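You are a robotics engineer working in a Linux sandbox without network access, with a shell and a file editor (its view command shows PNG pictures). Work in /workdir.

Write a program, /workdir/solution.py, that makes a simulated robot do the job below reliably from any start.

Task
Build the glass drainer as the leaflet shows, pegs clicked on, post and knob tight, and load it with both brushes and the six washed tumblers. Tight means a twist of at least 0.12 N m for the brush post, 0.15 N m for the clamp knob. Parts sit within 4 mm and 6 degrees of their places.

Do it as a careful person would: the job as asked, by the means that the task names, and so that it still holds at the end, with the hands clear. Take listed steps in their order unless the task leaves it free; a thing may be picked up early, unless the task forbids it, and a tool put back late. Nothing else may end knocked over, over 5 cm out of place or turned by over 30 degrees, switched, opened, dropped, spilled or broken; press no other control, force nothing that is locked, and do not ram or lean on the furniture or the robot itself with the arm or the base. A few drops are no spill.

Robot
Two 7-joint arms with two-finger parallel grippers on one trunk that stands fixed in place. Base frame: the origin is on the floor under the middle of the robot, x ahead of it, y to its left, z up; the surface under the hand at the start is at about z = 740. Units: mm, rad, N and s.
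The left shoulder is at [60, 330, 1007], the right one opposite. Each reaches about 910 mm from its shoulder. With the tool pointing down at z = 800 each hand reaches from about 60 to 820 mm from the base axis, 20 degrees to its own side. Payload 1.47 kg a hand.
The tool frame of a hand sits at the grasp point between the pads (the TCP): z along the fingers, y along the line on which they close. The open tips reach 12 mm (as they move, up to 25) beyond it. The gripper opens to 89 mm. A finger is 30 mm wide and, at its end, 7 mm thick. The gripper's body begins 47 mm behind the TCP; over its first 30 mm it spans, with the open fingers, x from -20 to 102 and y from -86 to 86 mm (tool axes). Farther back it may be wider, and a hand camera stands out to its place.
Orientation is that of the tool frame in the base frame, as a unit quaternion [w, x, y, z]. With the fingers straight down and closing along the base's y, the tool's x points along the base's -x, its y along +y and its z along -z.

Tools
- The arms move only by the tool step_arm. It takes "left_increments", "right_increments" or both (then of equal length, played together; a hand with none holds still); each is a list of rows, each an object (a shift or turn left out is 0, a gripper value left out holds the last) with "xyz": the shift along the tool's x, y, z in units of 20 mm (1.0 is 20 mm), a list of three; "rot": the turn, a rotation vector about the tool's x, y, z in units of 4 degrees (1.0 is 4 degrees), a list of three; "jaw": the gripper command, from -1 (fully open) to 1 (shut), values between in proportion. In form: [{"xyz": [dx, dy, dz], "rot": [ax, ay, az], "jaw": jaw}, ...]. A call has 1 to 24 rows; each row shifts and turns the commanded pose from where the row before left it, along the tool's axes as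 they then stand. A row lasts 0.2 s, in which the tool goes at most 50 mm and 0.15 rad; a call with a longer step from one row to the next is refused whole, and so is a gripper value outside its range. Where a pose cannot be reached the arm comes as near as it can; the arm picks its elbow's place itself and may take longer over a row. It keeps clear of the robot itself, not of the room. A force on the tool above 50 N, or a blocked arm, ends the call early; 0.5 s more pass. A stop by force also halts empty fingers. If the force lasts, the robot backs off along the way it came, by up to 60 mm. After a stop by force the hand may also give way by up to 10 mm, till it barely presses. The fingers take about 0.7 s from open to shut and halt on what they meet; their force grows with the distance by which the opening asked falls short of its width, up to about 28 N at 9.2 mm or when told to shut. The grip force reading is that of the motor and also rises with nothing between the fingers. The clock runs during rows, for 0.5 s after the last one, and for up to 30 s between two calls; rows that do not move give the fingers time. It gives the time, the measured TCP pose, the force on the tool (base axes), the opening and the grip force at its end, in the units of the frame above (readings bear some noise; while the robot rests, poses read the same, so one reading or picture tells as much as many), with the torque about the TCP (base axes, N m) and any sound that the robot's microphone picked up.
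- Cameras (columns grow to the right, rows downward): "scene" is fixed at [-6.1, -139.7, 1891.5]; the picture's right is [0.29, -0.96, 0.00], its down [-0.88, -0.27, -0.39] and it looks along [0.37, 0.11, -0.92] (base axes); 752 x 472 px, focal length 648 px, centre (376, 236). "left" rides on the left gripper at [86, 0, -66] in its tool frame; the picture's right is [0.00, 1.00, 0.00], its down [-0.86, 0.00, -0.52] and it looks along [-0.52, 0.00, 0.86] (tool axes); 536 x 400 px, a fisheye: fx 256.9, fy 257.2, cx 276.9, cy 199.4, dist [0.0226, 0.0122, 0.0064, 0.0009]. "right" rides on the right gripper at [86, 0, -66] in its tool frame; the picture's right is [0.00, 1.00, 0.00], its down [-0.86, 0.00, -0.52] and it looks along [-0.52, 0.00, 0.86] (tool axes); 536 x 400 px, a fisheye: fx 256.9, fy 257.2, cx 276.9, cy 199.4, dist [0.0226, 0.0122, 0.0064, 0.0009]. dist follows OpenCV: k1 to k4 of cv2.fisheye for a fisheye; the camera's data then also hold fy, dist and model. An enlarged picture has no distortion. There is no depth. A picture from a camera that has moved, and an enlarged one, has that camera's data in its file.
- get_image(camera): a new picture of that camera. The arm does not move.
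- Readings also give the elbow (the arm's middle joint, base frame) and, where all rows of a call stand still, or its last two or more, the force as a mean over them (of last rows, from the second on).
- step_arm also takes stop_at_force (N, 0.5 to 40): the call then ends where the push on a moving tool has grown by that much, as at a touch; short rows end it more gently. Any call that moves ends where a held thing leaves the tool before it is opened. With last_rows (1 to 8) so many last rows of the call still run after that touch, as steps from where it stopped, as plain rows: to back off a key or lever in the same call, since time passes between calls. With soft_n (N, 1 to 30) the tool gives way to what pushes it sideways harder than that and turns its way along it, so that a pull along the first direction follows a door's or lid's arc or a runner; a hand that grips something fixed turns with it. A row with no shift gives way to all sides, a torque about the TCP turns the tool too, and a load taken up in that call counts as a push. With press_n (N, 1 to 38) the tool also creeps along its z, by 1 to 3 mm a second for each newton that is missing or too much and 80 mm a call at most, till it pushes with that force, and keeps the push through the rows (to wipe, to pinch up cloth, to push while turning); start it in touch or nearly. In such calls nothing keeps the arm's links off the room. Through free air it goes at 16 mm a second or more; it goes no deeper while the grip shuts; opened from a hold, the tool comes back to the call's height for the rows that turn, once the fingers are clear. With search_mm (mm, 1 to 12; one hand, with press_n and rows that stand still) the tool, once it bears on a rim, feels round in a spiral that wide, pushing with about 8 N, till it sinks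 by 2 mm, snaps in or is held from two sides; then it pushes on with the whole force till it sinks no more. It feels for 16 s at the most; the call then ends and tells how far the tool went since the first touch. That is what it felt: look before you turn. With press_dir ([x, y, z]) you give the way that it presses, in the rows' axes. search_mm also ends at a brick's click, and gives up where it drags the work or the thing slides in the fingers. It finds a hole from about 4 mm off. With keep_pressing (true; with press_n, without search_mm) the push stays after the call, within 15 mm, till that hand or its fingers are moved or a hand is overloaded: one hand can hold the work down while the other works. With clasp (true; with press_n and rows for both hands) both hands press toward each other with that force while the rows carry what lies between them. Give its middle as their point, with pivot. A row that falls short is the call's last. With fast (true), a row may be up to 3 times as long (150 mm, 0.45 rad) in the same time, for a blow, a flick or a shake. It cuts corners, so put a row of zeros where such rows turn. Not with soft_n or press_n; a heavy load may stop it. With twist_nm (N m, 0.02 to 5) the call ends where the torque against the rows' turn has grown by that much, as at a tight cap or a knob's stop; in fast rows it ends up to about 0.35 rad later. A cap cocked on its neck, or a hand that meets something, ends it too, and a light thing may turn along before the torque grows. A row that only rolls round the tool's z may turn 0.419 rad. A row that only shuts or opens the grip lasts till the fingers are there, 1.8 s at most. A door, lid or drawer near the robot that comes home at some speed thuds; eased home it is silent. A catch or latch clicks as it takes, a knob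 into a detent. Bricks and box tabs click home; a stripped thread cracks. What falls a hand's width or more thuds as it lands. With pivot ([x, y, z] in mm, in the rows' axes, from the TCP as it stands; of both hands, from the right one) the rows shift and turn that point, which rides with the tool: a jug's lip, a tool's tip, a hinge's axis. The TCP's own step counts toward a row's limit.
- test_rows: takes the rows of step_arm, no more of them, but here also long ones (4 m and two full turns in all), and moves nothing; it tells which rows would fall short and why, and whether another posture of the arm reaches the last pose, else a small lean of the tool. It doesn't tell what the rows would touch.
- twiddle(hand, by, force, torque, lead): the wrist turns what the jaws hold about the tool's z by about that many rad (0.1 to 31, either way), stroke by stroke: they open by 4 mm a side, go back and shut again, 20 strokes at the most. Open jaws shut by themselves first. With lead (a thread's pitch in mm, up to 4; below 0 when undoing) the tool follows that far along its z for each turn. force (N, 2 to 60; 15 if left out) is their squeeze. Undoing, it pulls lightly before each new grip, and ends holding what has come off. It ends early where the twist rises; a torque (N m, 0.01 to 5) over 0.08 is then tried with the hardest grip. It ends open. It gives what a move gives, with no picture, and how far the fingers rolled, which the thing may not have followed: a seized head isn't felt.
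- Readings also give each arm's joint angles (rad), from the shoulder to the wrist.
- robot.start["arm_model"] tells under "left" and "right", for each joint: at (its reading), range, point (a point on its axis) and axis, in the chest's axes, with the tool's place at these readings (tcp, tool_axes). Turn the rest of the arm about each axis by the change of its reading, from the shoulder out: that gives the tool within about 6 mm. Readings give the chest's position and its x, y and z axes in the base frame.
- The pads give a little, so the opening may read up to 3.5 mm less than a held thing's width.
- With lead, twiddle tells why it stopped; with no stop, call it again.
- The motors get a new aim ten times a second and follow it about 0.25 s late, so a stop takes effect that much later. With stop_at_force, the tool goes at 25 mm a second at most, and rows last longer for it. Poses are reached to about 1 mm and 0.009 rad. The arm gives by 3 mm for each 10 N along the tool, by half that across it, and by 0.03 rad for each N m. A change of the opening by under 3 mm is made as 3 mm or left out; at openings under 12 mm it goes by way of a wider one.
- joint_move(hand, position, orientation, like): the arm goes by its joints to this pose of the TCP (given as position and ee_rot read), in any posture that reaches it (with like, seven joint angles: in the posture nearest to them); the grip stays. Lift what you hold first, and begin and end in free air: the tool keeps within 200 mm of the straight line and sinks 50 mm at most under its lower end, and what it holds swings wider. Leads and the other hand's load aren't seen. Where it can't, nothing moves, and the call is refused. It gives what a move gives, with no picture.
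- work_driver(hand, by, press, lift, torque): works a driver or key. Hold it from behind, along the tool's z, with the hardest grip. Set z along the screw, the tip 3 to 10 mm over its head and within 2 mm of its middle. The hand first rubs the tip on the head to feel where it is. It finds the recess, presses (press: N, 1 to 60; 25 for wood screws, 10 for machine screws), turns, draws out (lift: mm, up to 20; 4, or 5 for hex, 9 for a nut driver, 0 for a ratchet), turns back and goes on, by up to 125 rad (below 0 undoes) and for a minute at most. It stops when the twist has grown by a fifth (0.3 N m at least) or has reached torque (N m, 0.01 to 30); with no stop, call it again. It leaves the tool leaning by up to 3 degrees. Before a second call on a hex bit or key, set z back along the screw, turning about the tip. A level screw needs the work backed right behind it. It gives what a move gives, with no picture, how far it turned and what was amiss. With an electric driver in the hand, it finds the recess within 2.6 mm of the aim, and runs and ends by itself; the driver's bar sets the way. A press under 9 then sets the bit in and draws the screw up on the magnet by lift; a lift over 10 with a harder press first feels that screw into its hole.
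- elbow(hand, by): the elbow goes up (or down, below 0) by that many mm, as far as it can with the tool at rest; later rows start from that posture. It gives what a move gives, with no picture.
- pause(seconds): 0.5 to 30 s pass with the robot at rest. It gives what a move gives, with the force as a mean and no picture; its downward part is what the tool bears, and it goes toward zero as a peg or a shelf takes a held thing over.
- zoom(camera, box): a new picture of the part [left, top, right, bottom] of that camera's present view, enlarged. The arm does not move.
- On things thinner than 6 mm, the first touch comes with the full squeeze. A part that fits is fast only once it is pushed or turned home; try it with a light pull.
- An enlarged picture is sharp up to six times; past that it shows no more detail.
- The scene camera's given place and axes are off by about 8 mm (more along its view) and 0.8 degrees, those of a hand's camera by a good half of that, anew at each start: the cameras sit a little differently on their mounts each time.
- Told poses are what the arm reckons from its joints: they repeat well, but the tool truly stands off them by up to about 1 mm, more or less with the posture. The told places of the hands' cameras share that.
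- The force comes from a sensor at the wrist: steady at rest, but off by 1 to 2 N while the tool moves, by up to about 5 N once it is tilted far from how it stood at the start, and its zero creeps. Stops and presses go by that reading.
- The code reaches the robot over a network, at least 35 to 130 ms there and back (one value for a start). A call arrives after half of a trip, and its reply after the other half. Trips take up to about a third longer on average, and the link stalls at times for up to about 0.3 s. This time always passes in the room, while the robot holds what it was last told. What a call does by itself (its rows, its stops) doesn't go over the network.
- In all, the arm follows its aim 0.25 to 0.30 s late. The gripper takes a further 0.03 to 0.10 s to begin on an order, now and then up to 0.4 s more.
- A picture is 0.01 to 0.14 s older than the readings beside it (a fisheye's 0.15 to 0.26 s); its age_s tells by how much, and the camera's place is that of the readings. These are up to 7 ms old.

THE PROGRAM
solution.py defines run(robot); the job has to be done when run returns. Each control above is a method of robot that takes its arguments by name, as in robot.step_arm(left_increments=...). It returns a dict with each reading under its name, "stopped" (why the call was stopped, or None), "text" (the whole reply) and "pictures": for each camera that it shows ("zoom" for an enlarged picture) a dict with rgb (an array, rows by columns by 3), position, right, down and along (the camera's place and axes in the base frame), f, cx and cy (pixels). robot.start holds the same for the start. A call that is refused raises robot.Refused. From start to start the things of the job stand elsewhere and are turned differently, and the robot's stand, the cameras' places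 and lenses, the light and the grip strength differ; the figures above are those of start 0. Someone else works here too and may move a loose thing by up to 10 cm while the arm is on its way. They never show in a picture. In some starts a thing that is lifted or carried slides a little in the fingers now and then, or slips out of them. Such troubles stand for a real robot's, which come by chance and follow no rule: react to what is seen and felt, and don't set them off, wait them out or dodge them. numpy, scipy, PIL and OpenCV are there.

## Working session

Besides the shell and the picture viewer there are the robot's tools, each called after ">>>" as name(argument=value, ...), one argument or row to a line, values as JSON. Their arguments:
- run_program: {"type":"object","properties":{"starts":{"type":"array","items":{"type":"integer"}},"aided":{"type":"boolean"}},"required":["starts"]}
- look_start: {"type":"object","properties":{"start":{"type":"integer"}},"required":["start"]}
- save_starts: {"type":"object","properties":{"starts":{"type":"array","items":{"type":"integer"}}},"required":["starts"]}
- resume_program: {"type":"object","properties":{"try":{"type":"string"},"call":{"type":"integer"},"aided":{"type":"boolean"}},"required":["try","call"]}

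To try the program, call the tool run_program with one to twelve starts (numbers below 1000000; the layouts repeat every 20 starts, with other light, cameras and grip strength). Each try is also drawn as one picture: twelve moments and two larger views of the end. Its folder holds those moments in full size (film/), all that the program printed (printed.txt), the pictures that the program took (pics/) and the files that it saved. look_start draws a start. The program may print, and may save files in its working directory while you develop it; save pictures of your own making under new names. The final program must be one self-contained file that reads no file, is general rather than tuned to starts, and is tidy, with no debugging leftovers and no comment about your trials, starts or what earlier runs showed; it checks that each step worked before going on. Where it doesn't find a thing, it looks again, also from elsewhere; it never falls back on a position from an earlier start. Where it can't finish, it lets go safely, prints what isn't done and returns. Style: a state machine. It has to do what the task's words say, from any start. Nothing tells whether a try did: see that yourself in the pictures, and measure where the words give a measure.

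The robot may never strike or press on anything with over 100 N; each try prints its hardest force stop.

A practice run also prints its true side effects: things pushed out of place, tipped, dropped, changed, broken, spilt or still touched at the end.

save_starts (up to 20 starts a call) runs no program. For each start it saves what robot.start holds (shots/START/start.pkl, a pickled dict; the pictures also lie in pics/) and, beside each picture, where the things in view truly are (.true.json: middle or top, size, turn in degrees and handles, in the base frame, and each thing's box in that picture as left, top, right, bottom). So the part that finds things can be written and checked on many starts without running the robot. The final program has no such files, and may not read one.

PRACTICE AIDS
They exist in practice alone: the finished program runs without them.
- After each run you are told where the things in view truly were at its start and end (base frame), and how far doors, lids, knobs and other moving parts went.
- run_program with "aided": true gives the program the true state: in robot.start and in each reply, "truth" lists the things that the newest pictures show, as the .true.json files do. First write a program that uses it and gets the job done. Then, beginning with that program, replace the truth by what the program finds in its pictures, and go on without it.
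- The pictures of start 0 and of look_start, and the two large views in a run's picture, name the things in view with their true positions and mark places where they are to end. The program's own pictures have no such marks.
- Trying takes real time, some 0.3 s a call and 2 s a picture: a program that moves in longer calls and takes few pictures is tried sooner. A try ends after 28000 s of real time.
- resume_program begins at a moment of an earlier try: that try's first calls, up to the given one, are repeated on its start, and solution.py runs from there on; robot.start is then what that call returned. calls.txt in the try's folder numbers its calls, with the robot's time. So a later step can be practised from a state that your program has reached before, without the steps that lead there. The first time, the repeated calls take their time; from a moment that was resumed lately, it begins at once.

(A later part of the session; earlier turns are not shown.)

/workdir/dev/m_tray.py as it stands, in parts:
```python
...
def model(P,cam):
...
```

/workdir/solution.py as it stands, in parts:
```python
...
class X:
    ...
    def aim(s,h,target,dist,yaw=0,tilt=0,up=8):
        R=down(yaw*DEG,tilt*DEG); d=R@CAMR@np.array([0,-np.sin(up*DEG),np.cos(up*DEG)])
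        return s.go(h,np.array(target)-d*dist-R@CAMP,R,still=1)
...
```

```bash
cd /workdir/dev; cat > kin0.py <<'EOF'
from geo import *
from scipy.spatial.transform import Rotation as Rot
def rv(v): return Rot.from_rotvec(v).as_matrix()
class Chain:
    def __init__(s,m,chest):
        s.at=np.array(m['at']); s.pt=np.array(m['point'])+chest; s.ax=np.array(m['axis']); s.ax/=np.linalg.norm(s.ax,axis=1)[:,None]
        s.tcp=np.array(m['tcp'])+chest; s.R=np.array(m['tool_axes']).T; s.lim=np.array(m['range'])
    def fk(s,q):
        Rs=Rot.from_rotvec(s.ax*(q-s.at)[:,None]).as_matrix(); R=np.eye(3); t=np.zeros(3); pts=[];axs=[]
        for i in range(7):
            pts.append(R@s.pt[i]+t); axs.append(R@s.ax[i]); t=t+R@(s.pt[i]-Rs[i]@s.pt[i]); R=R@Rs[i]
        return R@s.tcp+t,R@s.R,np.array(pts),np.array(axs)
    def ik(s,q,p,R,n=4):
        for _ in range(n):
            p0,R0,pts,axs=s.fk(q); J=np.vstack([np.cross(axs,p0-pts).T/300,axs.T]); e=np.r_[(p-p0)/300,Rot.from_matrix(R@R0.T).as_rotvec()]
            q=q+J.T@np.linalg.solve(J@J.T+1e-4*np.eye(6),e)
        return q,np.linalg.norm(e)*300
if __name__=='__main__':
    st=pickle.load(open('../shots/0/start.pkl','rb'))
    C=Chain(st['arm_model']['right'],np.array([0,0,1007.]))
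    print(C.fk(np.zeros(7)))
    print(Chain(st['arm_model']['left'],np.array([0,0,1007.])).fk(np.zeros(7)))
    for run in('005','006'):
      S,L=pickle.load(open(f'../runs/{run}_start0/log.pkl','rb'))
      prev=st
      for n,k,r in L[:60]:
        if n=='step_arm' and 'right_increments' in k:
            q=np.array(prev['right_joint angles']); p,R=C.fk(q)[:2]
            for row in k['right_increments']:
                p=p+R@np.array(row.get('xyz',[0,0,0]))*20; R=R@rv(np.array(row.get('rot',[0,0,0]))*np.radians(4)); q,e=C.ik(q,p,R)
            qq=np.array(r['right_joint angles'])
            print(C.fk(qq)[0]-r['right_position'],qq,q-qq)
            prev=r
EOF
python3 kin0.py
```

```text
(array([ -40.91, -329.95, 1889.23]), array([[-1., -0., -0.],
       [ 0., -1.,  0.],
       [-0.,  0.,  1.]]), array([[  60.  , -330.  , 1007.  ],
       [  60.  , -330.  , 1007.  ],
       [  60.04, -329.98, 1300.03],
       [ 112.57, -329.96, 1300.02],
       [  35.16, -329.99, 1642.5 ],
       [  35.16, -329.99, 1642.5 ],
       [ -40.9 , -330.  , 1739.43]]), array([[ 0.,  0.,  1.],
       [-0.,  1.,  0.],
       [ 0., -0.,  1.],
       [-0.,  1.,  0.],
       [ 0., -0.,  1.],
       [-0.,  1.,  0.],
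       [-0.,  0.,  1.]]))
(array([ -40.92,  330.03, 1889.3 ]), array([[-1.,  0.,  0.],
       [ 0., -1., -0.],
       [ 0., -0.,  1.]]), array([[  60.  ,  330.  , 1007.  ],
       [  60.  ,  330.  , 1007.  ],
       [  60.02,  329.97, 1300.03],
       [ 112.52,  330.  , 1300.01],
       [  35.09,  330.02, 1642.5 ],
       [  35.09,  330.02, 1642.5 ],
       [ -40.94,  330.05, 1739.5 ]]), array([[ 0.,  0., -1.],
       [-0.,  1.,  0.],
       [-0., -0., -1.],
       [ 0.,  1., -0.],
       [-0., -0., -1.],
       [ 0.,  1., -0.],
       [-0.,  0., -1.]]))
[ 0.41 -0.14  0.04] [ 1.29  0.06 -0.57  1.81  0.03  1.28 -2.43] [ 0.06  0.   -0.06  0.    0.    0.   -0.01]
[ 0.26  0.49 -0.25] [ 0.69  0.94 -0.49  0.74  0.56  1.94 -2.75] [ 0.01  0.01 -0.03 -0.01  0.02  0.01  0.  ]
[-0.07  0.63  0.56] [-0.13  0.21  0.84  1.9  -0.17  1.11 -3.06] [ 1.35 -0.04 -1.45  0.01  0.29 -0.01 -0.21]
[-0.21  0.75  0.2 ] [ 0.04  0.38  0.65  1.66 -0.07  1.24 -1.93] [-0.    0.    0.01 -0.   -0.    0.   -0.  ]
[0.06 0.43 0.35] [ 0.    1.4   1.94  1.29 -1.48  2.22 -3.06] [ 0.13 -0.77 -1.04  0.13  0.87 -0.66 -0.57]
[-0.25  0.52 -0.05] [-0.38  1.62  1.99  2.02 -1.63  1.98 -1.56] [-0.01 -0.02 -0.01 -0.01  0.02 -0.02 -0.  ]
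[-0.22  0.07  0.11] [-0.32  1.66  1.99  1.81 -1.56  2.   -1.67] [-0.   -0.01 -0.01  0.    0.01 -0.01  0.  ]
[-0.15 -0.3  -0.01] [-0.33  1.66  1.99  1.81 -1.56  2.   -1.67] [ 0.  0.  0. -0.  0. -0. -0.]
[-0.15 -0.3  -0.01] [-0.33  1.66  1.99  1.81 -1.56  2.   -1.67] [-0.  0. -0. -0. -0. -0. -0.]
[-0.15 -0.3  -0.01] [-0.33  1.66  1.99  1.81 -1.56  2.   -1.67] [-0.  0. -0. -0. -0. -0. -0.]
[0.19 0.32 0.14] [-1.23  1.77  2.44  2.36 -1.03  2.3  -1.9 ] [ 0.1   0.08  0.06 -0.01 -0.02  0.1   0.07]
[-0.63  0.15 -0.39] [-0.29  1.49  1.9   1.81 -1.14  1.86 -1.51] [ 0.   -0.01 -0.01 -0.    0.01 -0.01 -0.  ]
[ 0.    0.26 -0.32] [-0.64  1.7   2.08  2.51 -1.43  1.79 -2.34] [-0.  0. -0.  0.  0. -0. -0.]
[ 0.03  0.44 -0.18] [-0.43  2.05  2.23  2.34 -1.55  2.11 -3.06] [-0.08 -0.28 -0.16 -0.26  0.22 -0.2  -0.74]
[ 0.    0.39 -0.09] [-0.44  1.39  2.12  2.04 -1.13  1.96 -1.4 ] [ 0.18  0.25  0.15 -0.02 -0.16  0.26  0.09]
[ 0.51 -0.16 -0.17] [-0.64  1.63  2.01  2.15 -1.09  1.96 -1.49] [ 0. -0. -0. -0. -0.  0.  0.]
[-0.08  0.04  0.01] [-1.15  1.77  2.22  2.79 -1.18  1.76 -2.54] [ 0.2   0.24  0.05 -0.02 -0.09  0.27  0.09]
[-0.77 -0.09 -0.68] [ 1.17  0.42 -0.67  1.53  0.13  1.17 -2.29] [ 0.02  0.01 -0.03 -0.    0.02 -0.   -0.01]
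[0.12 0.24 0.26] [ 1.29  0.04 -0.76  2.21  0.03  0.9  -1.58] [ 0.05  0.   -0.05  0.    0.    0.   -0.01]
[-0.39  0.5   0.05] [ 1.28  0.04 -0.75  2.21  0.03  0.91 -0.89] [ 0.03  0.   -0.03  0.    0.   -0.   -0.  ]
[-0.2   0.55  0.02] [ 1.26  0.04 -0.73  2.21  0.04  0.9  -0.02] [ 0.04 -0.   -0.04 -0.   -0.    0.    0.01]
[-0.45  0.86  0.04] [ 1.24  0.04 -0.71  2.21  0.03  0.9   0.86] [ 0.04  0.   -0.04  0.    0.01 -0.   -0.01]
[-0.41  0.42  0.21] [ 1.23  0.04 -0.7   2.21  0.03  0.9   1.55] [ 0.03  0.   -0.03  0.   -0.    0.    0.01]
[0.37 0.07 0.27] [ 1.22  0.04 -0.69  2.21  0.03  0.9   2.08] [ 0.02  0.   -0.02 -0.    0.    0.   -0.01]
[-0.31 -0.04 -0.39] [ 1.21  0.04 -0.69  2.21  0.03  0.9   2.43] [ 0.01  0.   -0.01 -0.    0.    0.    0.  ]
[0.15 0.16 0.12] [ 1.12  0.04 -0.59  2.21  0.02  0.9   0.86] [ 0.06  0.   -0.06  0.    0.01 -0.   -0.  ]
[ 0.32 -0.01 -0.03] [ 1.02  0.03 -0.5   2.21  0.02  0.91 -0.88] [ 0.06  0.   -0.06  0.    0.   -0.01 -0.  ]
[ 0.95 -0.75  0.45] [ 0.97  0.03 -0.44  2.21  0.02  0.9  -1.93] [ 0.04  0.   -0.04 -0.    0.    0.01 -0.  ]
[-0.45  0.33 -0.43] [ 0.95  0.03 -0.42  2.21  0.02  0.9  -2.28] [ 0.01 -0.   -0.01 -0.   -0.   -0.    0.  ]
[-0.06 -0.14 -0.34] [ 0.94  0.03 -0.41  2.21  0.02  0.9  -2.62] [ 0.01 -0.   -0.01  0.    0.    0.   -0.  ]
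[-0.38  0.07 -0.27] [ 0.91  0.03 -0.38  2.21  0.02  0.9  -0.87] [ 0.05  0.   -0.05 -0.    0.    0.   -0.01]
[ 0.2  -0.11  0.52] [ 0.61 -0.93 -0.59  2.86 -0.51  1.17 -1.66] [-0.02  0.01  0.02  0.01  0.02 -0.01 -0.01]
[-0.17 -0.16  0.14] [ 0.46 -0.86 -0.46  2.86 -0.38  1.12 -1.06] [-0.01 -0.01  0.    0.    0.   -0.01 -0.01]
[-0.05  0.36  0.02] [ 0.26 -0.81 -0.26  2.88 -0.22  1.07 -0.33] [ 0.01 -0.   -0.01 -0.   -0.01  0.    0.01]
[-0.24 -0.08 -0.07] [ 0.08 -0.79 -0.09  2.88 -0.07  1.05  0.41] [-0.01  0.    0.02 -0.    0.01 -0.   -0.  ]
[-0.09  0.03 -0.15] [-0.07 -0.79  0.07  2.88  0.06  1.05  0.99] [ 0.   -0.   -0.    0.   -0.   -0.    0.01]
[-0.1  -0.3  -0.07] [-0.19 -0.8   0.19  2.88  0.16  1.06  1.44] [ 0.  0. -0. -0. -0. -0. -0.]
[-0.07 -0.06 -0.23] [-0.27 -0.81  0.27  2.88  0.22  1.07  1.73] [ 0. -0. -0. -0. -0.  0.  0.]
[-0.03 -0.3  -0.01] [ 0.07 -0.79 -0.07  2.88 -0.06  1.05  0.39] [ 0.01 -0.   -0.01  0.   -0.01 -0.    0.  ]
[0.18 0.46 0.5 ] [ 0.47 -0.87 -0.46  2.87 -0.39  1.11 -1.07] [-0.02  0.01  0.02 -0.    0.02 -0.   -0.01]
[0.1  0.26 0.18] [ 0.68 -0.96 -0.65  2.85 -0.57  1.2  -1.96] [ 0.01 -0.01 -0.01  0.   -0.01  0.01  0.01]
[0.23 0.15 0.41] [ 0.76 -1.02 -0.72  2.84 -0.64  1.25 -2.24] [-0.01  0.01  0.01  0.    0.01 -0.01 -0.01]
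[-0.17 -0.24  0.46] [ 0.83 -1.07 -0.78  2.83 -0.69  1.3  -2.54] [ 0.01  0.   -0.   -0.   -0.    0.    0.  ]
[0.31 0.18 0.04] [ 0.45 -0.86 -0.45  2.87 -0.38  1.11 -1.07] [ 0.   -0.01 -0.01 -0.   -0.    0.01 -0.  ]
```

```bash
mkdir -p /workdir/src; cd /workdir/src; cat > a_geometry.py <<'EOF'
import cv2
import numpy as np
from scipy import ndimage
from scipy.spatial.transform import Rotation

DEG = np.pi / 180
X, Y, Z = np.eye(3)


# --------------------------------------------------------------------------- geometry

def unit(v):
    v = np.asarray(v, float)
    return v / np.maximum(np.linalg.norm(v, axis=-1, keepdims=True), 1e-12)


def norm(v):
    return float(np.linalg.norm(v))


def turn(vector):
    return cv2.Rodrigues(np.asarray(vector, float))[0]


def turn_vector(matrix):
    return Rotation.from_matrix(matrix).as_rotvec()


def swing(a, b):
    """The shortest rotation vector that takes direction a to direction b."""
    axis = np.cross(a, b)
    if norm(axis) < 1e-9 and a @ b < 0:
        return np.pi * unit(np.cross(a, X if abs(a[0]) < 0.9 else Y))
    return unit(axis) * np.arctan2(norm(axis), a @ b)


def heading(angle):
    return np.array([np.cos(angle), np.sin(angle), 0.0])


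def bearing(v):
    return np.arctan2(v[1], v[0])


def wrap(angle):
    return (angle + np.pi) % (2 * np.pi) - np.pi


def flat(v):
    return np.array([v[0], v[1], 0.0])


def level(v, z):
    return np.array([v[0], v[1], z])


def downward(side, pitch=0.0):
    """Tool axes with the camera on the side of that bearing; pitch swings the fingers toward the camera's side."""
    return turn(Z * side) @ np.diag([1.0, -1.0, -1.0]) @ turn(Y * pitch)


class Pose:
    def __init__(self, p=(0, 0, 0), R=np.eye(3)):
        self.p, self.R = np.array(p, float), np.array(R, float)

    def __matmul__(self, other):
        return Pose(self.p + self.R @ other.p, self.R @ other.R)

    def __call__(self, points):
        return np.asarray(points, float) @ self.R.T + self.p

    def inverse(self):
        return Pose(-self.R.T @ self.p, self.R.T)

    def shifted(self, v):
        return Pose(self.p + v, self.R)

    def at_height(self, z):
        return Pose(level(self.p, z), self.R)

    @property
    def axis(self):
        return self.R[:, 2]

EOF
cat > b_motion.py <<'EOF'

# --------------------------------------------------------------------------- arms

ROW_MM, ROW_RAD, ROWS_PER_CALL = 46.0, 0.14, 24
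FULL_OPENING = 89.0


class Setback(Exception):
    """A step did not work out; the state machine looks again and retries."""


class Chain:
    """Kinematics of one arm, used to foresee what it can reach."""

    def __init__(self, model, chest):
        self.zero = np.array(model["at"])
        self.points = chest(model["point"])
        self.axes = unit(model["axis"]) @ chest.R.T
        self.tool = chest @ Pose(model["tcp"], np.array(model["tool_axes"]).T)
        self.low, self.high = np.array(model["range"]).T

    def forward(self, joints):
        R, t = np.eye(3), np.zeros(3)
        points, axes = np.empty((7, 3)), np.empty((7, 3))
        for i in range(7):
            points[i], axes[i] = R @ self.points[i] + t, R @ self.axes[i]
            R = R @ turn(self.axes[i] * (joints[i] - self.zero[i]))
            t = points[i] - R @ self.points[i]
        return Pose(t, R) @ self.tool, points, axes

    def solve(self, joints, goal, rounds=4):
        """Least joint motion toward the goal; returns the joints and how far short they stay (mm)."""
        for i in range(rounds + 1):
            pose, points, axes = self.forward(joints)
            error = np.r_[(goal.p - pose.p) / 300, turn_vector(goal.R @ pose.R.T)]
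            if i == rounds or norm(error) < 1e-3:
                break
            J = np.vstack([np.cross(axes, pose.p - points).T / 300, axes.T])
            step = J.T @ np.linalg.solve(J @ J.T + 2e-4 * np.eye(6), error)
            joints = joints + step * min(1.0, 0.6 / np.abs(step).max())
        return joints, 300 * norm(error)

    def slack(self, joints):
        """How far (rad) the posture is from a joint's end and from the stretched arm."""
        return min((joints - self.low).min(), (self.high - joints).min(), joints[3] - 0.45)

    def follow(self, joints, poses):
        """The joints at the end of a path and the least slack on it (below 0: not feasible)."""
        least = np.inf
        for pose in poses:
            joints, short = self.solve(joints, pose)
            least = min(least, self.slack(joints) if short < 2 else -short)
            if least < -0.3:
                break
        return joints, least


def line(start, goal, winding=0, step=ROW_MM, turn_step=ROW_RAD, ease=True):
    """Poses along a straight move; winding adds whole turns about the tool's own axis."""
    tilt = swing(start.axis, goal.axis)
    rest = (turn(tilt) @ start.R).T @ goal.R
    roll = np.arctan2(rest[1, 0], rest[0, 0]) + 2 * np.pi * winding
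    length = max(norm(goal.p - start.p) / step, np.hypot(norm(tilt), roll) / turn_step)
    weights = np.ones(max(1, int(np.ceil(length))))
    if ease and length > 0.5:
        weights = np.r_[0.4, np.ones(max(1, int(np.ceil(length - 1.1)))), 0.5, 0.2]
    return [Pose(start.p + t * (goal.p - start.p), turn(t * tilt) @ start.R @ turn(t * roll * Z))
            for t in np.cumsum(weights) / weights.sum()]


def rows_along(start, poses):
    rows = []
    for pose in poses:
        step = start.inverse() @ pose
        rows.append({"xyz": (step.p / 20).tolist(), "rot": (turn_vector(step.R) / (4 * DEG)).tolist()})
        start = pose
    return rows


def jaw_for(opening):
    return float(np.clip(1 - 2 * opening / FULL_OPENING, -1, 1))


class Link:
    """The line to the robot; keeps the newest readings."""

    def __init__(self, robot):
        self.robot, self.readings, self.moved = robot, robot.start, True

    def call(self, name, **arguments):
        try:
            reply = getattr(self.robot, name)(**arguments)
        except self.robot.Refused as refusal:
            raise Setback(f"{name} was refused: {refusal}")
        if "left_position" in reply:
            self.readings, self.moved = reply, name != "pause"
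        return reply

    def settle(self):
        if self.moved:
            self.call("pause", seconds=0.7)


class Arm:
    def __init__(self, link, name):
        start = link.robot.start
        self.link, self.name = link, name
        self.side = 1 if name == "left" else -1
        self.chain = Chain(start["arm_model"][name], Pose(start["chest position"], np.array(start["chest axes"]).T))
        self.shoulder = self.chain.points[0]
        self.aim = self.pose

    def reading(self, key):
        return np.array(self.link.readings[f"{self.name}_{key}"], float)

    @property
    def pose(self):
        w, x, y, z = self.reading("ee_rot")
        return Pose(self.reading("position"), Rotation.from_quat([x, y, z, w]).as_matrix())

    @property
    def joints(self):
        return self.reading("joint angles")

    @property
    def opening(self):
        return float(self.reading("width"))

    def posture(self, pose):
        """Elbow-up joints for a pose and their slack."""
        out = flat(pose.p - 200 * pose.axis - self.shoulder)
        roll = wrap(bearing(pose.R[:, 1]) + np.pi / 2 - bearing(out))
        seed = np.array([-self.side * bearing(out), (norm(out) - 400) / 330, 0, 1.9, 0, 1.2, self.side * roll])
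        joints, short = self.chain.solve(seed, pose, rounds=14)
        joints[6] = wrap(joints[6])
        return joints, self.chain.slack(joints) if short < 2 else -short

    def route(self, start, joints, goal, **pace):
        """The straight move to the goal with the winding that suits the wrist best: poses, end joints, slack."""
        options = []
        for winding in (0, 1, -1):
            poses = line(start, goal, winding, **pace)
            options.append((poses, *self.chain.follow(joints, poses)))
            if options[-1][2] > 0.05:
                break
        return max(options, key=lambda option: option[2])

    def play(self, poses, opening=None, still=0, **options):
        return play_together(self.link, {self: poses}, {self: opening}, still, **options)

    def move(self, goal, opening=None, still=0, step=ROW_MM, **options):
        return self.play(self.route(self.aim, self.joints, goal, step=step)[0], opening, still, **options)

    def grip(self, opening):
        self.link.call("step_arm", **{self.name + "_increments": [{"jaw": jaw_for(opening)}]})
        return self.opening

    def unwind(self, pose):
        """Go by the joints to the elbow-up posture."""
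        x, y, z, w = Rotation.from_matrix(pose.R).as_quat()
        self.link.call("joint_move", hand=self.name, position=pose.p.tolist(), orientation=[w, x, y, z],
                       like=self.posture(pose)[0].tolist())
        self.aim = pose if norm(self.pose.p - pose.p) < 2 else self.pose


def play_together(link, paths, openings=None, still=0, **options):
    """Plays the arms' paths at once; ends at the first call that is stopped or falls short."""
    count = max(len(poses) for poses in paths.values()) + still
    paths = {arm: poses + [poses[-1] if poses else arm.aim] * (count - len(poses)) for arm, poses in paths.items()}
    for first in range(0, count, ROWS_PER_CALL):
        arguments = {}
        for arm, poses in paths.items():
            part = poses[first:first + ROWS_PER_CALL]
            rows = rows_along(arm.aim, part)
            if openings and openings.get(arm) is not None:
                rows[0]["jaw"] = jaw_for(openings[arm])
            arguments[arm.name + "_increments"] = rows
        reply = link.call("step_arm", **arguments, **options)
        ended = bool(reply["stopped"]) or "out of reach" in reply["text"]
        for arm, poses in paths.items():
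            arm.aim = arm.pose if ended or "press_n" in options else poses[first:first + ROWS_PER_CALL][-1]
        if ended:
            break
    return reply

EOF
cat > ../dev/rec.py <<'EOF'

import pickle, time, os, sys
np.set_printoptions(precision=2, suppress=True, linewidth=170)
CAMR=np.array([[0,1,0],[-0.8554,0,-0.518],[-0.518,0,0.8554]]).T
CAMP=np.array([86.,0,-66])
def fish(q):
    k=[0.0226,0.0122,0.0064,0.0009]
    r=np.hypot(q[0],q[1]); t=np.arctan2(r,q[2]); td=t*(1+k[0]*t**2+k[1]*t**4+k[2]*t**6+k[3]*t**8)
    return np.array([276.9+256.9*q[0]/max(r,1e-9)*td,199.4+257.2*q[1]/max(r,1e-9)*td])
SHOTS={}
def extra(r): return [l for l in r['text'].split('\n') if not l.startswith(('time','left_','right_','chest')) and 'joints allow' not in l]
def shot(name,arm,target=None,rad=50,box=None):
    link=arm.link; link.settle(); h=arm.name
    if target is None and box is None: c=link.call('get_image',camera=h)['pictures'][h]
    else:
        if box is None:
            q=CAMR.T@(arm.pose.inverse()(target)-CAMP); u=fish(q); w=rad/np.linalg.norm(q)*257
            box=[max(0,u[0]-w),max(0,u[1]-w),min(536,u[0]+w),min(400,u[1]+w)]
        c=link.call('zoom',camera=h,box=[int(b) for b in box])['pictures']['zoom']
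    c=dict(c); c['read']={a:b for a,b in link.readings.items() if a not in('pictures','arm_model')}; c['hand']=h
    SHOTS[name]=c; return c
def viewpose(target,dist,side,pitch=0,up=8):
    R=downward(side*DEG,pitch*DEG); d=R@CAMR@np.array([0,-np.sin(up*DEG),np.cos(up*DEG)])
    return Pose(np.array(target)-d*dist-R@CAMP,R)
def rep(arm,r,tag=''):
    print(tag,arm.name,arm.pose.p,'err',arm.pose.p-arm.aim.p,'q',arm.joints,'w',arm.opening,'F',arm.reading('ft_force'),'t',r['time'],r['stopped'],extra(r))
def run(robot):
    try: main(robot)
    finally: pickle.dump(SHOTS,open('shots.pkl','wb'))
EOF
cat > ../dev/e4.py <<'EOF'
def main(robot):
    link=Link(robot); L=Arm(link,'left'); R=Arm(link,'right'); A=(L,R)
    r=play_together(link,{a:line(a.aim,Pose([400,300*a.side,1080],a.aim.R)) for a in A})
    for a in A:
        rep(a,r)
    for a in A:
        a.unwind(Pose([380,290*a.side,1080],downward(0))); rep(a,link.readings,'unwind')
    for a in A: shot('sA_'+a.name,a)
    for a in A: shot('fo_'+a.name,a,box=[130,200,430,400])
    r=play_together(link,{a:line(a.aim,Pose([470,290*a.side,1080],downward(0,31*DEG))) for a in A})
    for a in A: rep(a,r); shot('sB_'+a.name,a)
    SHOTS['scene']=link.call('get_image',camera='scene')['pictures']['scene']
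    T=np.array([520,10,745.])
    for a,b in((L,R),(R,L)):
        r=b.move(Pose([330,430*b.side,1050],downward(0))); rep(b,r,'park')
        for i,(d,side,pitch) in enumerate([(400,0,20),(400,80,0),(400,-80,10),(410,-130,-5)]):
            r=a.move(viewpose(T,d,side*a.side,pitch)); rep(a,r,'view')
            shot(f'tf{i}_'+a.name,a)
            shot(f'tz{i}_'+a.name,a,box=[120,20,434,334])
        shot('fo2_'+a.name,a,box=[130,200,430,400])
        a.grip(30); shot('fh_'+a.name,a,box=[190,200,370,380]); a.grip(89)
        r=a.move(Pose([330,430*a.side,1050],downward(0))); rep(a,r,'park')
EOF
cd ..; cat src/a_geometry.py src/b_motion.py dev/rec.py dev/e4.py > solution.py
```

```text
(no output)
```

>>> run_program(
  starts=[0,12],
)

```text
start 0: the program ran to its end; ended at 73 s after 59 calls; force stops 0; side effects: none; picture: runs/007_start0/film.png
truly, at the start (base frame, mm): 
truly, at the end (base frame, mm): 
r [0.1 0.1 0.2] q [ 0.76 -0.55 -0.5   2.15 -0.26  1.49 -2.79] w 88.9 F [ 0.2 -0.3 -0.3] t 1.8 None []
 right [ 399.6 -299.7 1079.6] err [-0.4  0.3 -0.4] q [ 1.05 -0.66 -0.68  2.14 -0.39  1.54 -2.64] w 88.9 F [ 0.2  0.  -0.1] t 1.8 None []
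unwind left [ 379.8  290.1 1080.2] err [-0.2  0.1  0.2] q [ 0.1  -0.53  0.02  2.21  0.01  1.46  0.11] w 88.9 F [0.4 0.  0.1] t 5.9 None []
unwind right [ 379.8 -290.2 1079.7] err [-0.2 -0.2 -0.3] q [ 0.13 -0.53 -0.    2.21  0.    1.46  0.12] w 88.9 F [ 0.2 -0.1 -0.2] t 9.8 None []
 left [ 470.1  290.  1080.4] err [0.1 0.  0.4] q [ 0.07 -0.63  0.04  2.48 -0.05  0.75  0.13] w 88.9 F [0.1 0.  0.1] t 13.2 None []
 right [ 470.3 -290.  1079.8] err [ 0.3  0.  -0.2] q [ 0.1  -0.63  0.02  2.48 -0.07  0.75  0.16] w 88.9 F [-0.3  0.5 -0.5] t 13.2 None []
park right [ 330.3 -429.8 1050.2] err [0.3 0.2 0.2] q [-0.01 -0.69 -0.25  2.38 -0.16  1.44 -0.18] w 88.9 F [0.  0.5 0. ] t 16.7 None []
view left [ 484.2    9.9 1053.5] err [ 0.13 -0.1   0.55] q [ 0.13 -0.04  0.59  1.92 -0.25  1.    0.83] w 88.9 F [0.4 0.1 0.2] t 19.1 None []
view left [ 532.2   80.4 1046.8] err [-0.23 -0.08  0.13] q [ 0.09  0.21  0.45  1.58 -0.09  1.37  1.94] w 88.9 F [ 0.3 -0.1 -0.3] t 23.8 None []
view left [ 523.5   -7.8 1054.4] err [ 0.36  0.02 -0.11] q [-0.05  0.29  0.75  1.55 -0.09  1.24 -0.7 ] w 88.9 F [ 0.6 -0.2 -0.4] t 30.3 None []
view left [ 454.   -68.3 1047.6] err [-0.24  0.07 -0.5 ] q [ 0.14  0.42  0.9   1.41 -0.41  1.49 -1.22] w 88.9 F [ 0.1 -0.1 -0.2] t 34.1 None []
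park left [ 330.2  429.6 1049.6] err [ 0.2 -0.4 -0.4] q [-0.69 -0.69  0.24  2.38  0.15  1.44 -0.52] w 88.9 F [ 0.7 -0.6 -0.3] t 44.1 None []
park left [ 330.   429.8 1049.7] err [ 0.  -0.2 -0.3] q [-0.69 -0.69  0.24  2.38  0.15  1.44 -0.52] w 88.9 F [ 0.5 -0.4 -0.2] t 44.9 None []
view right [ 484.1    9.8 1052.8] err [ 0.03 -0.2  -0.15] q [ 0.21  0.02  0.56  1.86 -0.29  1.03  0.89] w 88.9 F [-0.2  0.5 -0.5] t 48.1 None []
view right [ 532.7  -61.3 1046.7] err [ 0.27 -0.82  0.03] q [ 0.18  0.24  0.4   1.53 -0.1   1.39  1.98] w 88.9 F [ 0.1  0.1 -0.2] t 52.8 None []
view right [ 522.9   27.6 1054.2] err [-0.24 -0.22 -0.31] q [-0.03  0.35  0.79  1.49 -0.14  1.26 -0.65] w 88.9 F [ 0.4  0.  -0.5] t 59.2 None []
view right [ 454.6   88.4 1047.9] err [ 0.36  0.03 -0.2 ] q [ 0.23  0.48  0.87  1.32 -0.45  1.52 -1.2 ] w 88.9 F [0.  0.2 0. ] t 63.1 None []
park right [ 330.4 -430.7 1050. ] err [ 0.4 -0.7  0. ] q [-0.66 -0.68  0.21  2.38  0.14  1.43 -0.51] w 88.9 F [ 0.2  0.2 -0.2] t 72.8 None []

start 12: the program ran to its end; ended at 75 s after 59 calls; force stops 0; side effects: none; picture: runs/007_start12/film.png
truly, at the start (base frame, mm): 
truly, at the end (base frame, mm): 
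  0.7 -0.2] q [ 0.24 -0.47 -0.12  2.16 -0.05  1.45 -3.  ] w 88.9 F [ 0.2 -0.2  0. ] t 2.5 None []
 right [ 399.8 -300.1 1080. ] err [-0.2 -0.1  0. ] q [-1.02 -0.74  0.75  2.13  0.48  1.59  2.73] w 88.9 F [-0.1  0.3 -0.1] t 2.5 None []
unwind left [ 380.   290.1 1079.8] err [ 0.   0.1 -0.2] q [ 0.1  -0.53  0.02  2.21  0.01  1.46  0.12] w 88.9 F [ 0.2 -0.2  0. ] t 6.8 None []
unwind right [ 380.  -290.5 1080.2] err [ 0.  -0.5  0.2] q [ 0.11 -0.53  0.01  2.21  0.01  1.46  0.12] w 88.9 F [ 0.  -0.4  0.2] t 10.5 None []
 left [ 470.   289.6 1080.3] err [ 0.  -0.4  0.3] q [ 0.07 -0.63  0.04  2.48 -0.05  0.75  0.14] w 88.9 F [-0.5  0.  -0.3] t 14.1 None []
 right [ 469.7 -289.9 1080.1] err [-0.3  0.1  0.1] q [ 0.08 -0.63  0.04  2.49 -0.06  0.75  0.15] w 88.9 F [0.6 1.1 0.6] t 14.1 None []
park right [ 329.8 -429.8 1049.7] err [-0.2  0.2 -0.3] q [-0.02 -0.69 -0.24  2.38 -0.15  1.44 -0.19] w 88.9 F [0.  0.1 0.1] t 17.8 None []
view left [ 484.     9.6 1053.1] err [-0.07 -0.4   0.15] q [ 0.13 -0.04  0.6   1.92 -0.25  1.    0.84] w 88.9 F [-0.2  0.4 -0.2] t 20.4 None []
view left [ 532.2   80.8 1046.4] err [-0.23  0.32 -0.27] q [ 0.09  0.21  0.45  1.58 -0.1   1.37  1.95] w 88.9 F [-0.3 -0.2 -0.1] t 25.2 None []
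view left [ 522.3   -7.9 1054.5] err [-0.84 -0.08 -0.01] q [-0.06  0.29  0.76  1.55 -0.09  1.25 -0.71] w 88.9 F [ 0.   0.1 -0.4] t 31.8 None []
view left [ 453.9  -68.6 1048.5] err [-0.34 -0.23  0.4 ] q [ 0.14  0.42  0.9   1.41 -0.41  1.49 -1.22] w 88.9 F [ 0.1 -0.1  0.2] t 35.7 None []
park left [ 329.5  430.4 1049.6] err [-0.5  0.4 -0.4] q [-0.68 -0.69  0.23  2.38  0.15  1.44 -0.52] w 88.5 F [0.1 0.  0. ] t 45.7 None []
park left [ 329.5  430.1 1049.6] err [-0.5  0.1 -0.4] q [-0.68 -0.69  0.23  2.38  0.15  1.44 -0.52] w 88.5 F [0.1 0.1 0. ] t 46.6 None []
view right [ 484.2    9.9 1053. ] err [ 0.13 -0.1   0.05] q [ 0.19  0.02  0.58  1.86 -0.29  1.02  0.89] w 88.9 F [0.1 1.2 0.3] t 50.0 None []
view right [ 533.1  -61.4 1046.6] err [ 0.67 -0.92 -0.07] q [ 0.16  0.24  0.41  1.53 -0.09  1.38  1.98] w 88.9 F [-0.2  0.2  0.2] t 54.8 None []
view right [ 523.2   27.6 1054.8] err [ 0.06 -0.22  0.29] q [ 0.    0.34  0.75  1.49 -0.12  1.27 -0.66] w 88.9 F [0.4 0.7 0.3] t 61.4 None []
view right [ 454.5   88.  1048.1] err [ 0.26 -0.37  0.  ] q [ 0.23  0.49  0.87  1.32 -0.45  1.53 -1.19] w 88.9 F [ 0.   0.4 -0.4] t 65.4 None []
park right [ 330.1 -431.  1050.1] err [ 0.1 -1.   0.1] q [-0.67 -0.68  0.22  2.38  0.14  1.43 -0.51] w 88.5 F [-0.2  0.5  0.1] t 75.4 None []
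```

```bash
cd /workdir && ls -la && ls runs src dev && cat src/a_geometry.py src/b_motion.py
```

```text
total 52
drwxr-xr-x  9 agent agent  4096 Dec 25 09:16 .
drwxr-xr-x 22 root  root   4096 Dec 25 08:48 ..
drwxr-xr-x  2 agent agent  4096 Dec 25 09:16 dev
drwxr-xr-x  2 agent agent  4096 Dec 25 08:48 pics
drwxr-xr-x  9 agent agent  4096 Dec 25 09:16 runs
drwxr-xr-x 22 agent agent  4096 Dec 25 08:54 shots
-rw-r--r--  1 agent agent 12537 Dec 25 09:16 solution.py
drwxr-xr-x  2 agent agent  4096 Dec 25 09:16 src
drwxr-xr-x  3 agent agent  4096 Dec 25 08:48 start0
drwxr-xr-x  2 agent agent  4096 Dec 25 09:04 tmp
dev:
base0.py
base1.py
e1.py
e2.py
e3.py
e4.py
geo.py
kin0.py
m_chk.py
m_tray.py
m_tray2.py
m_tray3.py
meas.py
rec.py
tray0.pkl

runs:
001_start0
003_start0
004_start0
005_start0
006_start0
007_start0
007_start12

src:
a_geometry.py
b_motion.py
import cv2
import numpy as np
from scipy import ndimage
from scipy.spatial.transform import Rotation

DEG = np.pi / 180
X, Y, Z = np.eye(3)


# --------------------------------------------------------------------------- geometry

def unit(v):
    v = np.asarray(v, float)
    return v / np.maximum(np.linalg.norm(v, axis=-1, keepdims=True), 1e-12)


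def norm(v):
    return float(np.linalg.norm(v))


def turn(vector):
    return cv2.Rodrigues(np.asarray(vector, float))[0]


def turn_vector(matrix):
    return Rotation.from_matrix(matrix).as_rotvec()


def swing(a, b):
    """The shortest rotation vector that takes direction a to direction b."""
    axis = np.cross(a, b)
    if norm(axis) < 1e-9 and a @ b < 0:
        return np.pi * unit(np.cross(a, X if abs(a[0]) < 0.9 else Y))
    return unit(axis) * np.arctan2(norm(axis), a @ b)


def heading(angle):
    return np.array([np.cos(angle), np.sin(angle), 0.0])


def bearing(v):
    return np.arctan2(v[1], v[0])


def wrap(angle):
    return (angle + np.pi) % (2 * np.pi) - np.pi


def flat(v):
    return np.array([v[0], v[1], 0.0])


def level(v, z):
    return np.array([v[0], v[1], z])


def downward(side, pitch=0.0):
    """Tool axes with the camera on the side of that bearing; pitch swings the fingers toward the camera's side."""
    return turn(Z * side) @ np.diag([1.0, -1.0, -1.0]) @ turn(Y * pitch)


class Pose:
    def __init__(self, p=(0, 0, 0), R=np.eye(3)):
        self.p, self.R = np.array(p, float), np.array(R, float)

    def __matmul__(self, other):
        return Pose(self.p + self.R @ other.p, self.R @ other.R)

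    def __call__(self, points):
        return np.asarray(points, float) @ self.R.T + self.p

    def inverse(self):
        return Pose(-self.R.T @ self.p, self.R.T)

    def shifted(self, v):
        return Pose(self.p + v, self.R)

    def at_height(self, z):
        return Pose(level(self.p, z), self.R)

    @property
    def axis(self):
        return self.R[:, 2]


# --------------------------------------------------------------------------- arms

ROW_MM, ROW_RAD, ROWS_PER_CALL = 46.0, 0.14, 24
FULL_OPENING = 89.0


class Setback(Exception):
    """A step did not work out; the state machine looks again and retries."""


class Chain:
    """Kinematics of one arm, used to foresee what it can reach."""

    def __init__(self, model, chest):
        self.zero = np.array(model["at"])
        self.points = chest(model["point"])
        self.axes = unit(model["axis"]) @ chest.R.T
        self.tool = chest @ Pose(model["tcp"], np.array(model["tool_axes"]).T)
        self.low, self.high = np.array(model["range"]).T

    def forward(self, joints):
        R, t = np.eye(3), np.zeros(3)
        points, axes = np.empty((7, 3)), np.empty((7, 3))
        for i in range(7):
            points[i], axes[i] = R @ self.points[i] + t, R @ self.axes[i]
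            R = R @ turn(self.axes[i] * (joints[i] - self.zero[i]))
            t = points[i] - R @ self.points[i]
        return Pose(t, R) @ self.tool, points, axes

    def solve(self, joints, goal, rounds=4):
        """Least joint motion toward the goal; returns the joints and how far short they stay (mm)."""
        for i in range(rounds + 1):
            pose, points, axes = self.forward(joints)
            error = np.r_[(goal.p - pose.p) / 300, turn_vector(goal.R @ pose.R.T)]
            if i == rounds or norm(error) < 1e-3:
                break
            J = np.vstack([np.cross(axes, pose.p - points).T / 300, axes.T])
            step = J.T @ np.linalg.solve(J @ J.T + 2e-4 * np.eye(6), error)
            joints = joints + step * min(1.0, 0.6 / np.abs(step).max())
        return joints, 300 * norm(error)

    def slack(self, joints):
        """How far (rad) the posture is from a joint's end and from the stretched arm."""
        return min((joints - self.low).min(), (self.high - joints).min(), joints[3] - 0.45)

    def follow(self, joints, poses):
        """The joints at the end of a path and the least slack on it (below 0: not feasible)."""
        least = np.inf
        for pose in poses:
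            joints, short = self.solve(joints, pose)
            least = min(least, self.slack(joints) if short < 2 else -short)
            if least < -0.3:
                break
        return joints, least


def line(start, goal, winding=0, step=ROW_MM, turn_step=ROW_RAD, ease=True):
    """Poses along a straight move; winding adds whole turns about the tool's own axis."""
    tilt = swing(start.axis, goal.axis)
    rest = (turn(tilt) @ start.R).T @ goal.R
    roll = np.arctan2(rest[1, 0], rest[0, 0]) + 2 * np.pi * winding
    length = max(norm(goal.p - start.p) / step, np.hypot(norm(tilt), roll) / turn_step)
    weights = np.ones(max(1, int(np.ceil(length))))
    if ease and length > 0.5:
        weights = np.r_[0.4, np.ones(max(1, int(np.ceil(length - 1.1)))), 0.5, 0.2]
    return [Pose(start.p + t * (goal.p - start.p), turn(t * tilt) @ start.R @ turn(t * roll * Z))
            for t in np.cumsum(weights) / weights.sum()]


def rows_along(start, poses):
    rows = []
    for pose in poses:
        step = start.inverse() @ pose
        rows.append({"xyz": (step.p / 20).tolist(), "rot": (turn_vector(step.R) / (4 * DEG)).tolist()})
        start = pose
    return rows


def jaw_for(opening):
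    return float(np.clip(1 - 2 * opening / FULL_OPENING, -1, 1))


class Link:
    """The line to the robot; keeps the newest readings."""

    def __init__(self, robot):
        self.robot, self.readings, self.moved = robot, robot.start, True

    def call(self, name, **arguments):
        try:
            reply = getattr(self.robot, name)(**arguments)
        except self.robot.Refused as refusal:
            raise Setback(f"{name} was refused: {refusal}")
        if "left_position" in reply:
            self.readings, self.moved = reply, name != "pause"
        return reply

    def settle(self):
        if self.moved:
            self.call("pause", seconds=0.7)


class Arm:
    def __init__(self, link, name):
        start = link.robot.start
        self.link, self.name = link, name
        self.side = 1 if name == "left" else -1
        self.chain = Chain(start["arm_model"][name], Pose(start["chest position"], np.array(start["chest axes"]).T))
        self.shoulder = self.chain.points[0]
        self.aim = self.pose

    def reading(self, key):
        return np.array(self.link.readings[f"{self.name}_{key}"], float)

    @property
    def pose(self):
        w, x, y, z = self.reading("ee_rot")
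        return Pose(self.reading("position"), Rotation.from_quat([x, y, z, w]).as_matrix())

    @property
    def joints(self):
        return self.reading("joint angles")

    @property
    def opening(self):
        return float(self.reading("width"))

    def posture(self, pose):
        """Elbow-up joints for a pose and their slack."""
        out = flat(pose.p - 200 * pose.axis - self.shoulder)
        roll = wrap(bearing(pose.R[:, 1]) + np.pi / 2 - bearing(out))
        seed = np.array([-self.side * bearing(out), (norm(out) - 400) / 330, 0, 1.9, 0, 1.2, self.side * roll])
        joints, short = self.chain.solve(seed, pose, rounds=14)
        joints[6] = wrap(joints[6])
        return joints, self.chain.slack(joints) if short < 2 else -short

    def route(self, start, joints, goal, **pace):
        """The straight move to the goal with the winding that suits the wrist best: poses, end joints, slack."""
        options = []
        for winding in (0, 1, -1):
            poses = line(start, goal, winding, **pace)
            options.append((poses, *self.chain.follow(joints, poses)))
            if options[-1][2] > 0.05:
                break
        return max(options, key=lambda option: option[2])

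    def play(self, poses, opening=None, still=0, **options):
        return play_together(self.link, {self: poses}, {self: opening}, still, **options)

    def move(self, goal, opening=None, still=0, step=ROW_MM, **options):
        return self.play(self.route(self.aim, self.joints, goal, step=step)[0], opening, still, **options)

    def grip(self, opening):
        self.link.call("step_arm", **{self.name + "_increments": [{"jaw": jaw_for(opening)}]})
        return self.opening

    def unwind(self, pose):
        """Go by the joints to the elbow-up posture."""
        x, y, z, w = Rotation.from_matrix(pose.R).as_quat()
        self.link.call("joint_move", hand=self.name, position=pose.p.tolist(), orientation=[w, x, y, z],
                       like=self.posture(pose)[0].tolist())
        self.aim = pose if norm(self.pose.p - pose.p) < 2 else self.pose


def play_together(link, paths, openings=None, still=0, **options):
    """Plays the arms' paths at once; ends at the first call that is stopped or falls short."""
    count = max(len(poses) for poses in paths.values()) + still
    paths = {arm: poses + [poses[-1] if poses else arm.aim] * (count - len(poses)) for arm, poses in paths.items()}
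    for first in range(0, count, ROWS_PER_CALL):
        arguments = {}
        for arm, poses in paths.items():
            part = poses[first:first + ROWS_PER_CALL]
            rows = rows_along(arm.aim, part)
            if openings and openings.get(arm) is not None:
                rows[0]["jaw"] = jaw_for(openings[arm])
            arguments[arm.name + "_increments"] = rows
        reply = link.call("step_arm", **arguments, **options)
        ended = bool(reply["stopped"]) or "out of reach" in reply["text"]
        for arm, poses in paths.items():
            arm.aim = arm.pose if ended or "press_n" in options else poses[first:first + ROWS_PER_CALL][-1]
        if ended:
            break
    return reply
```

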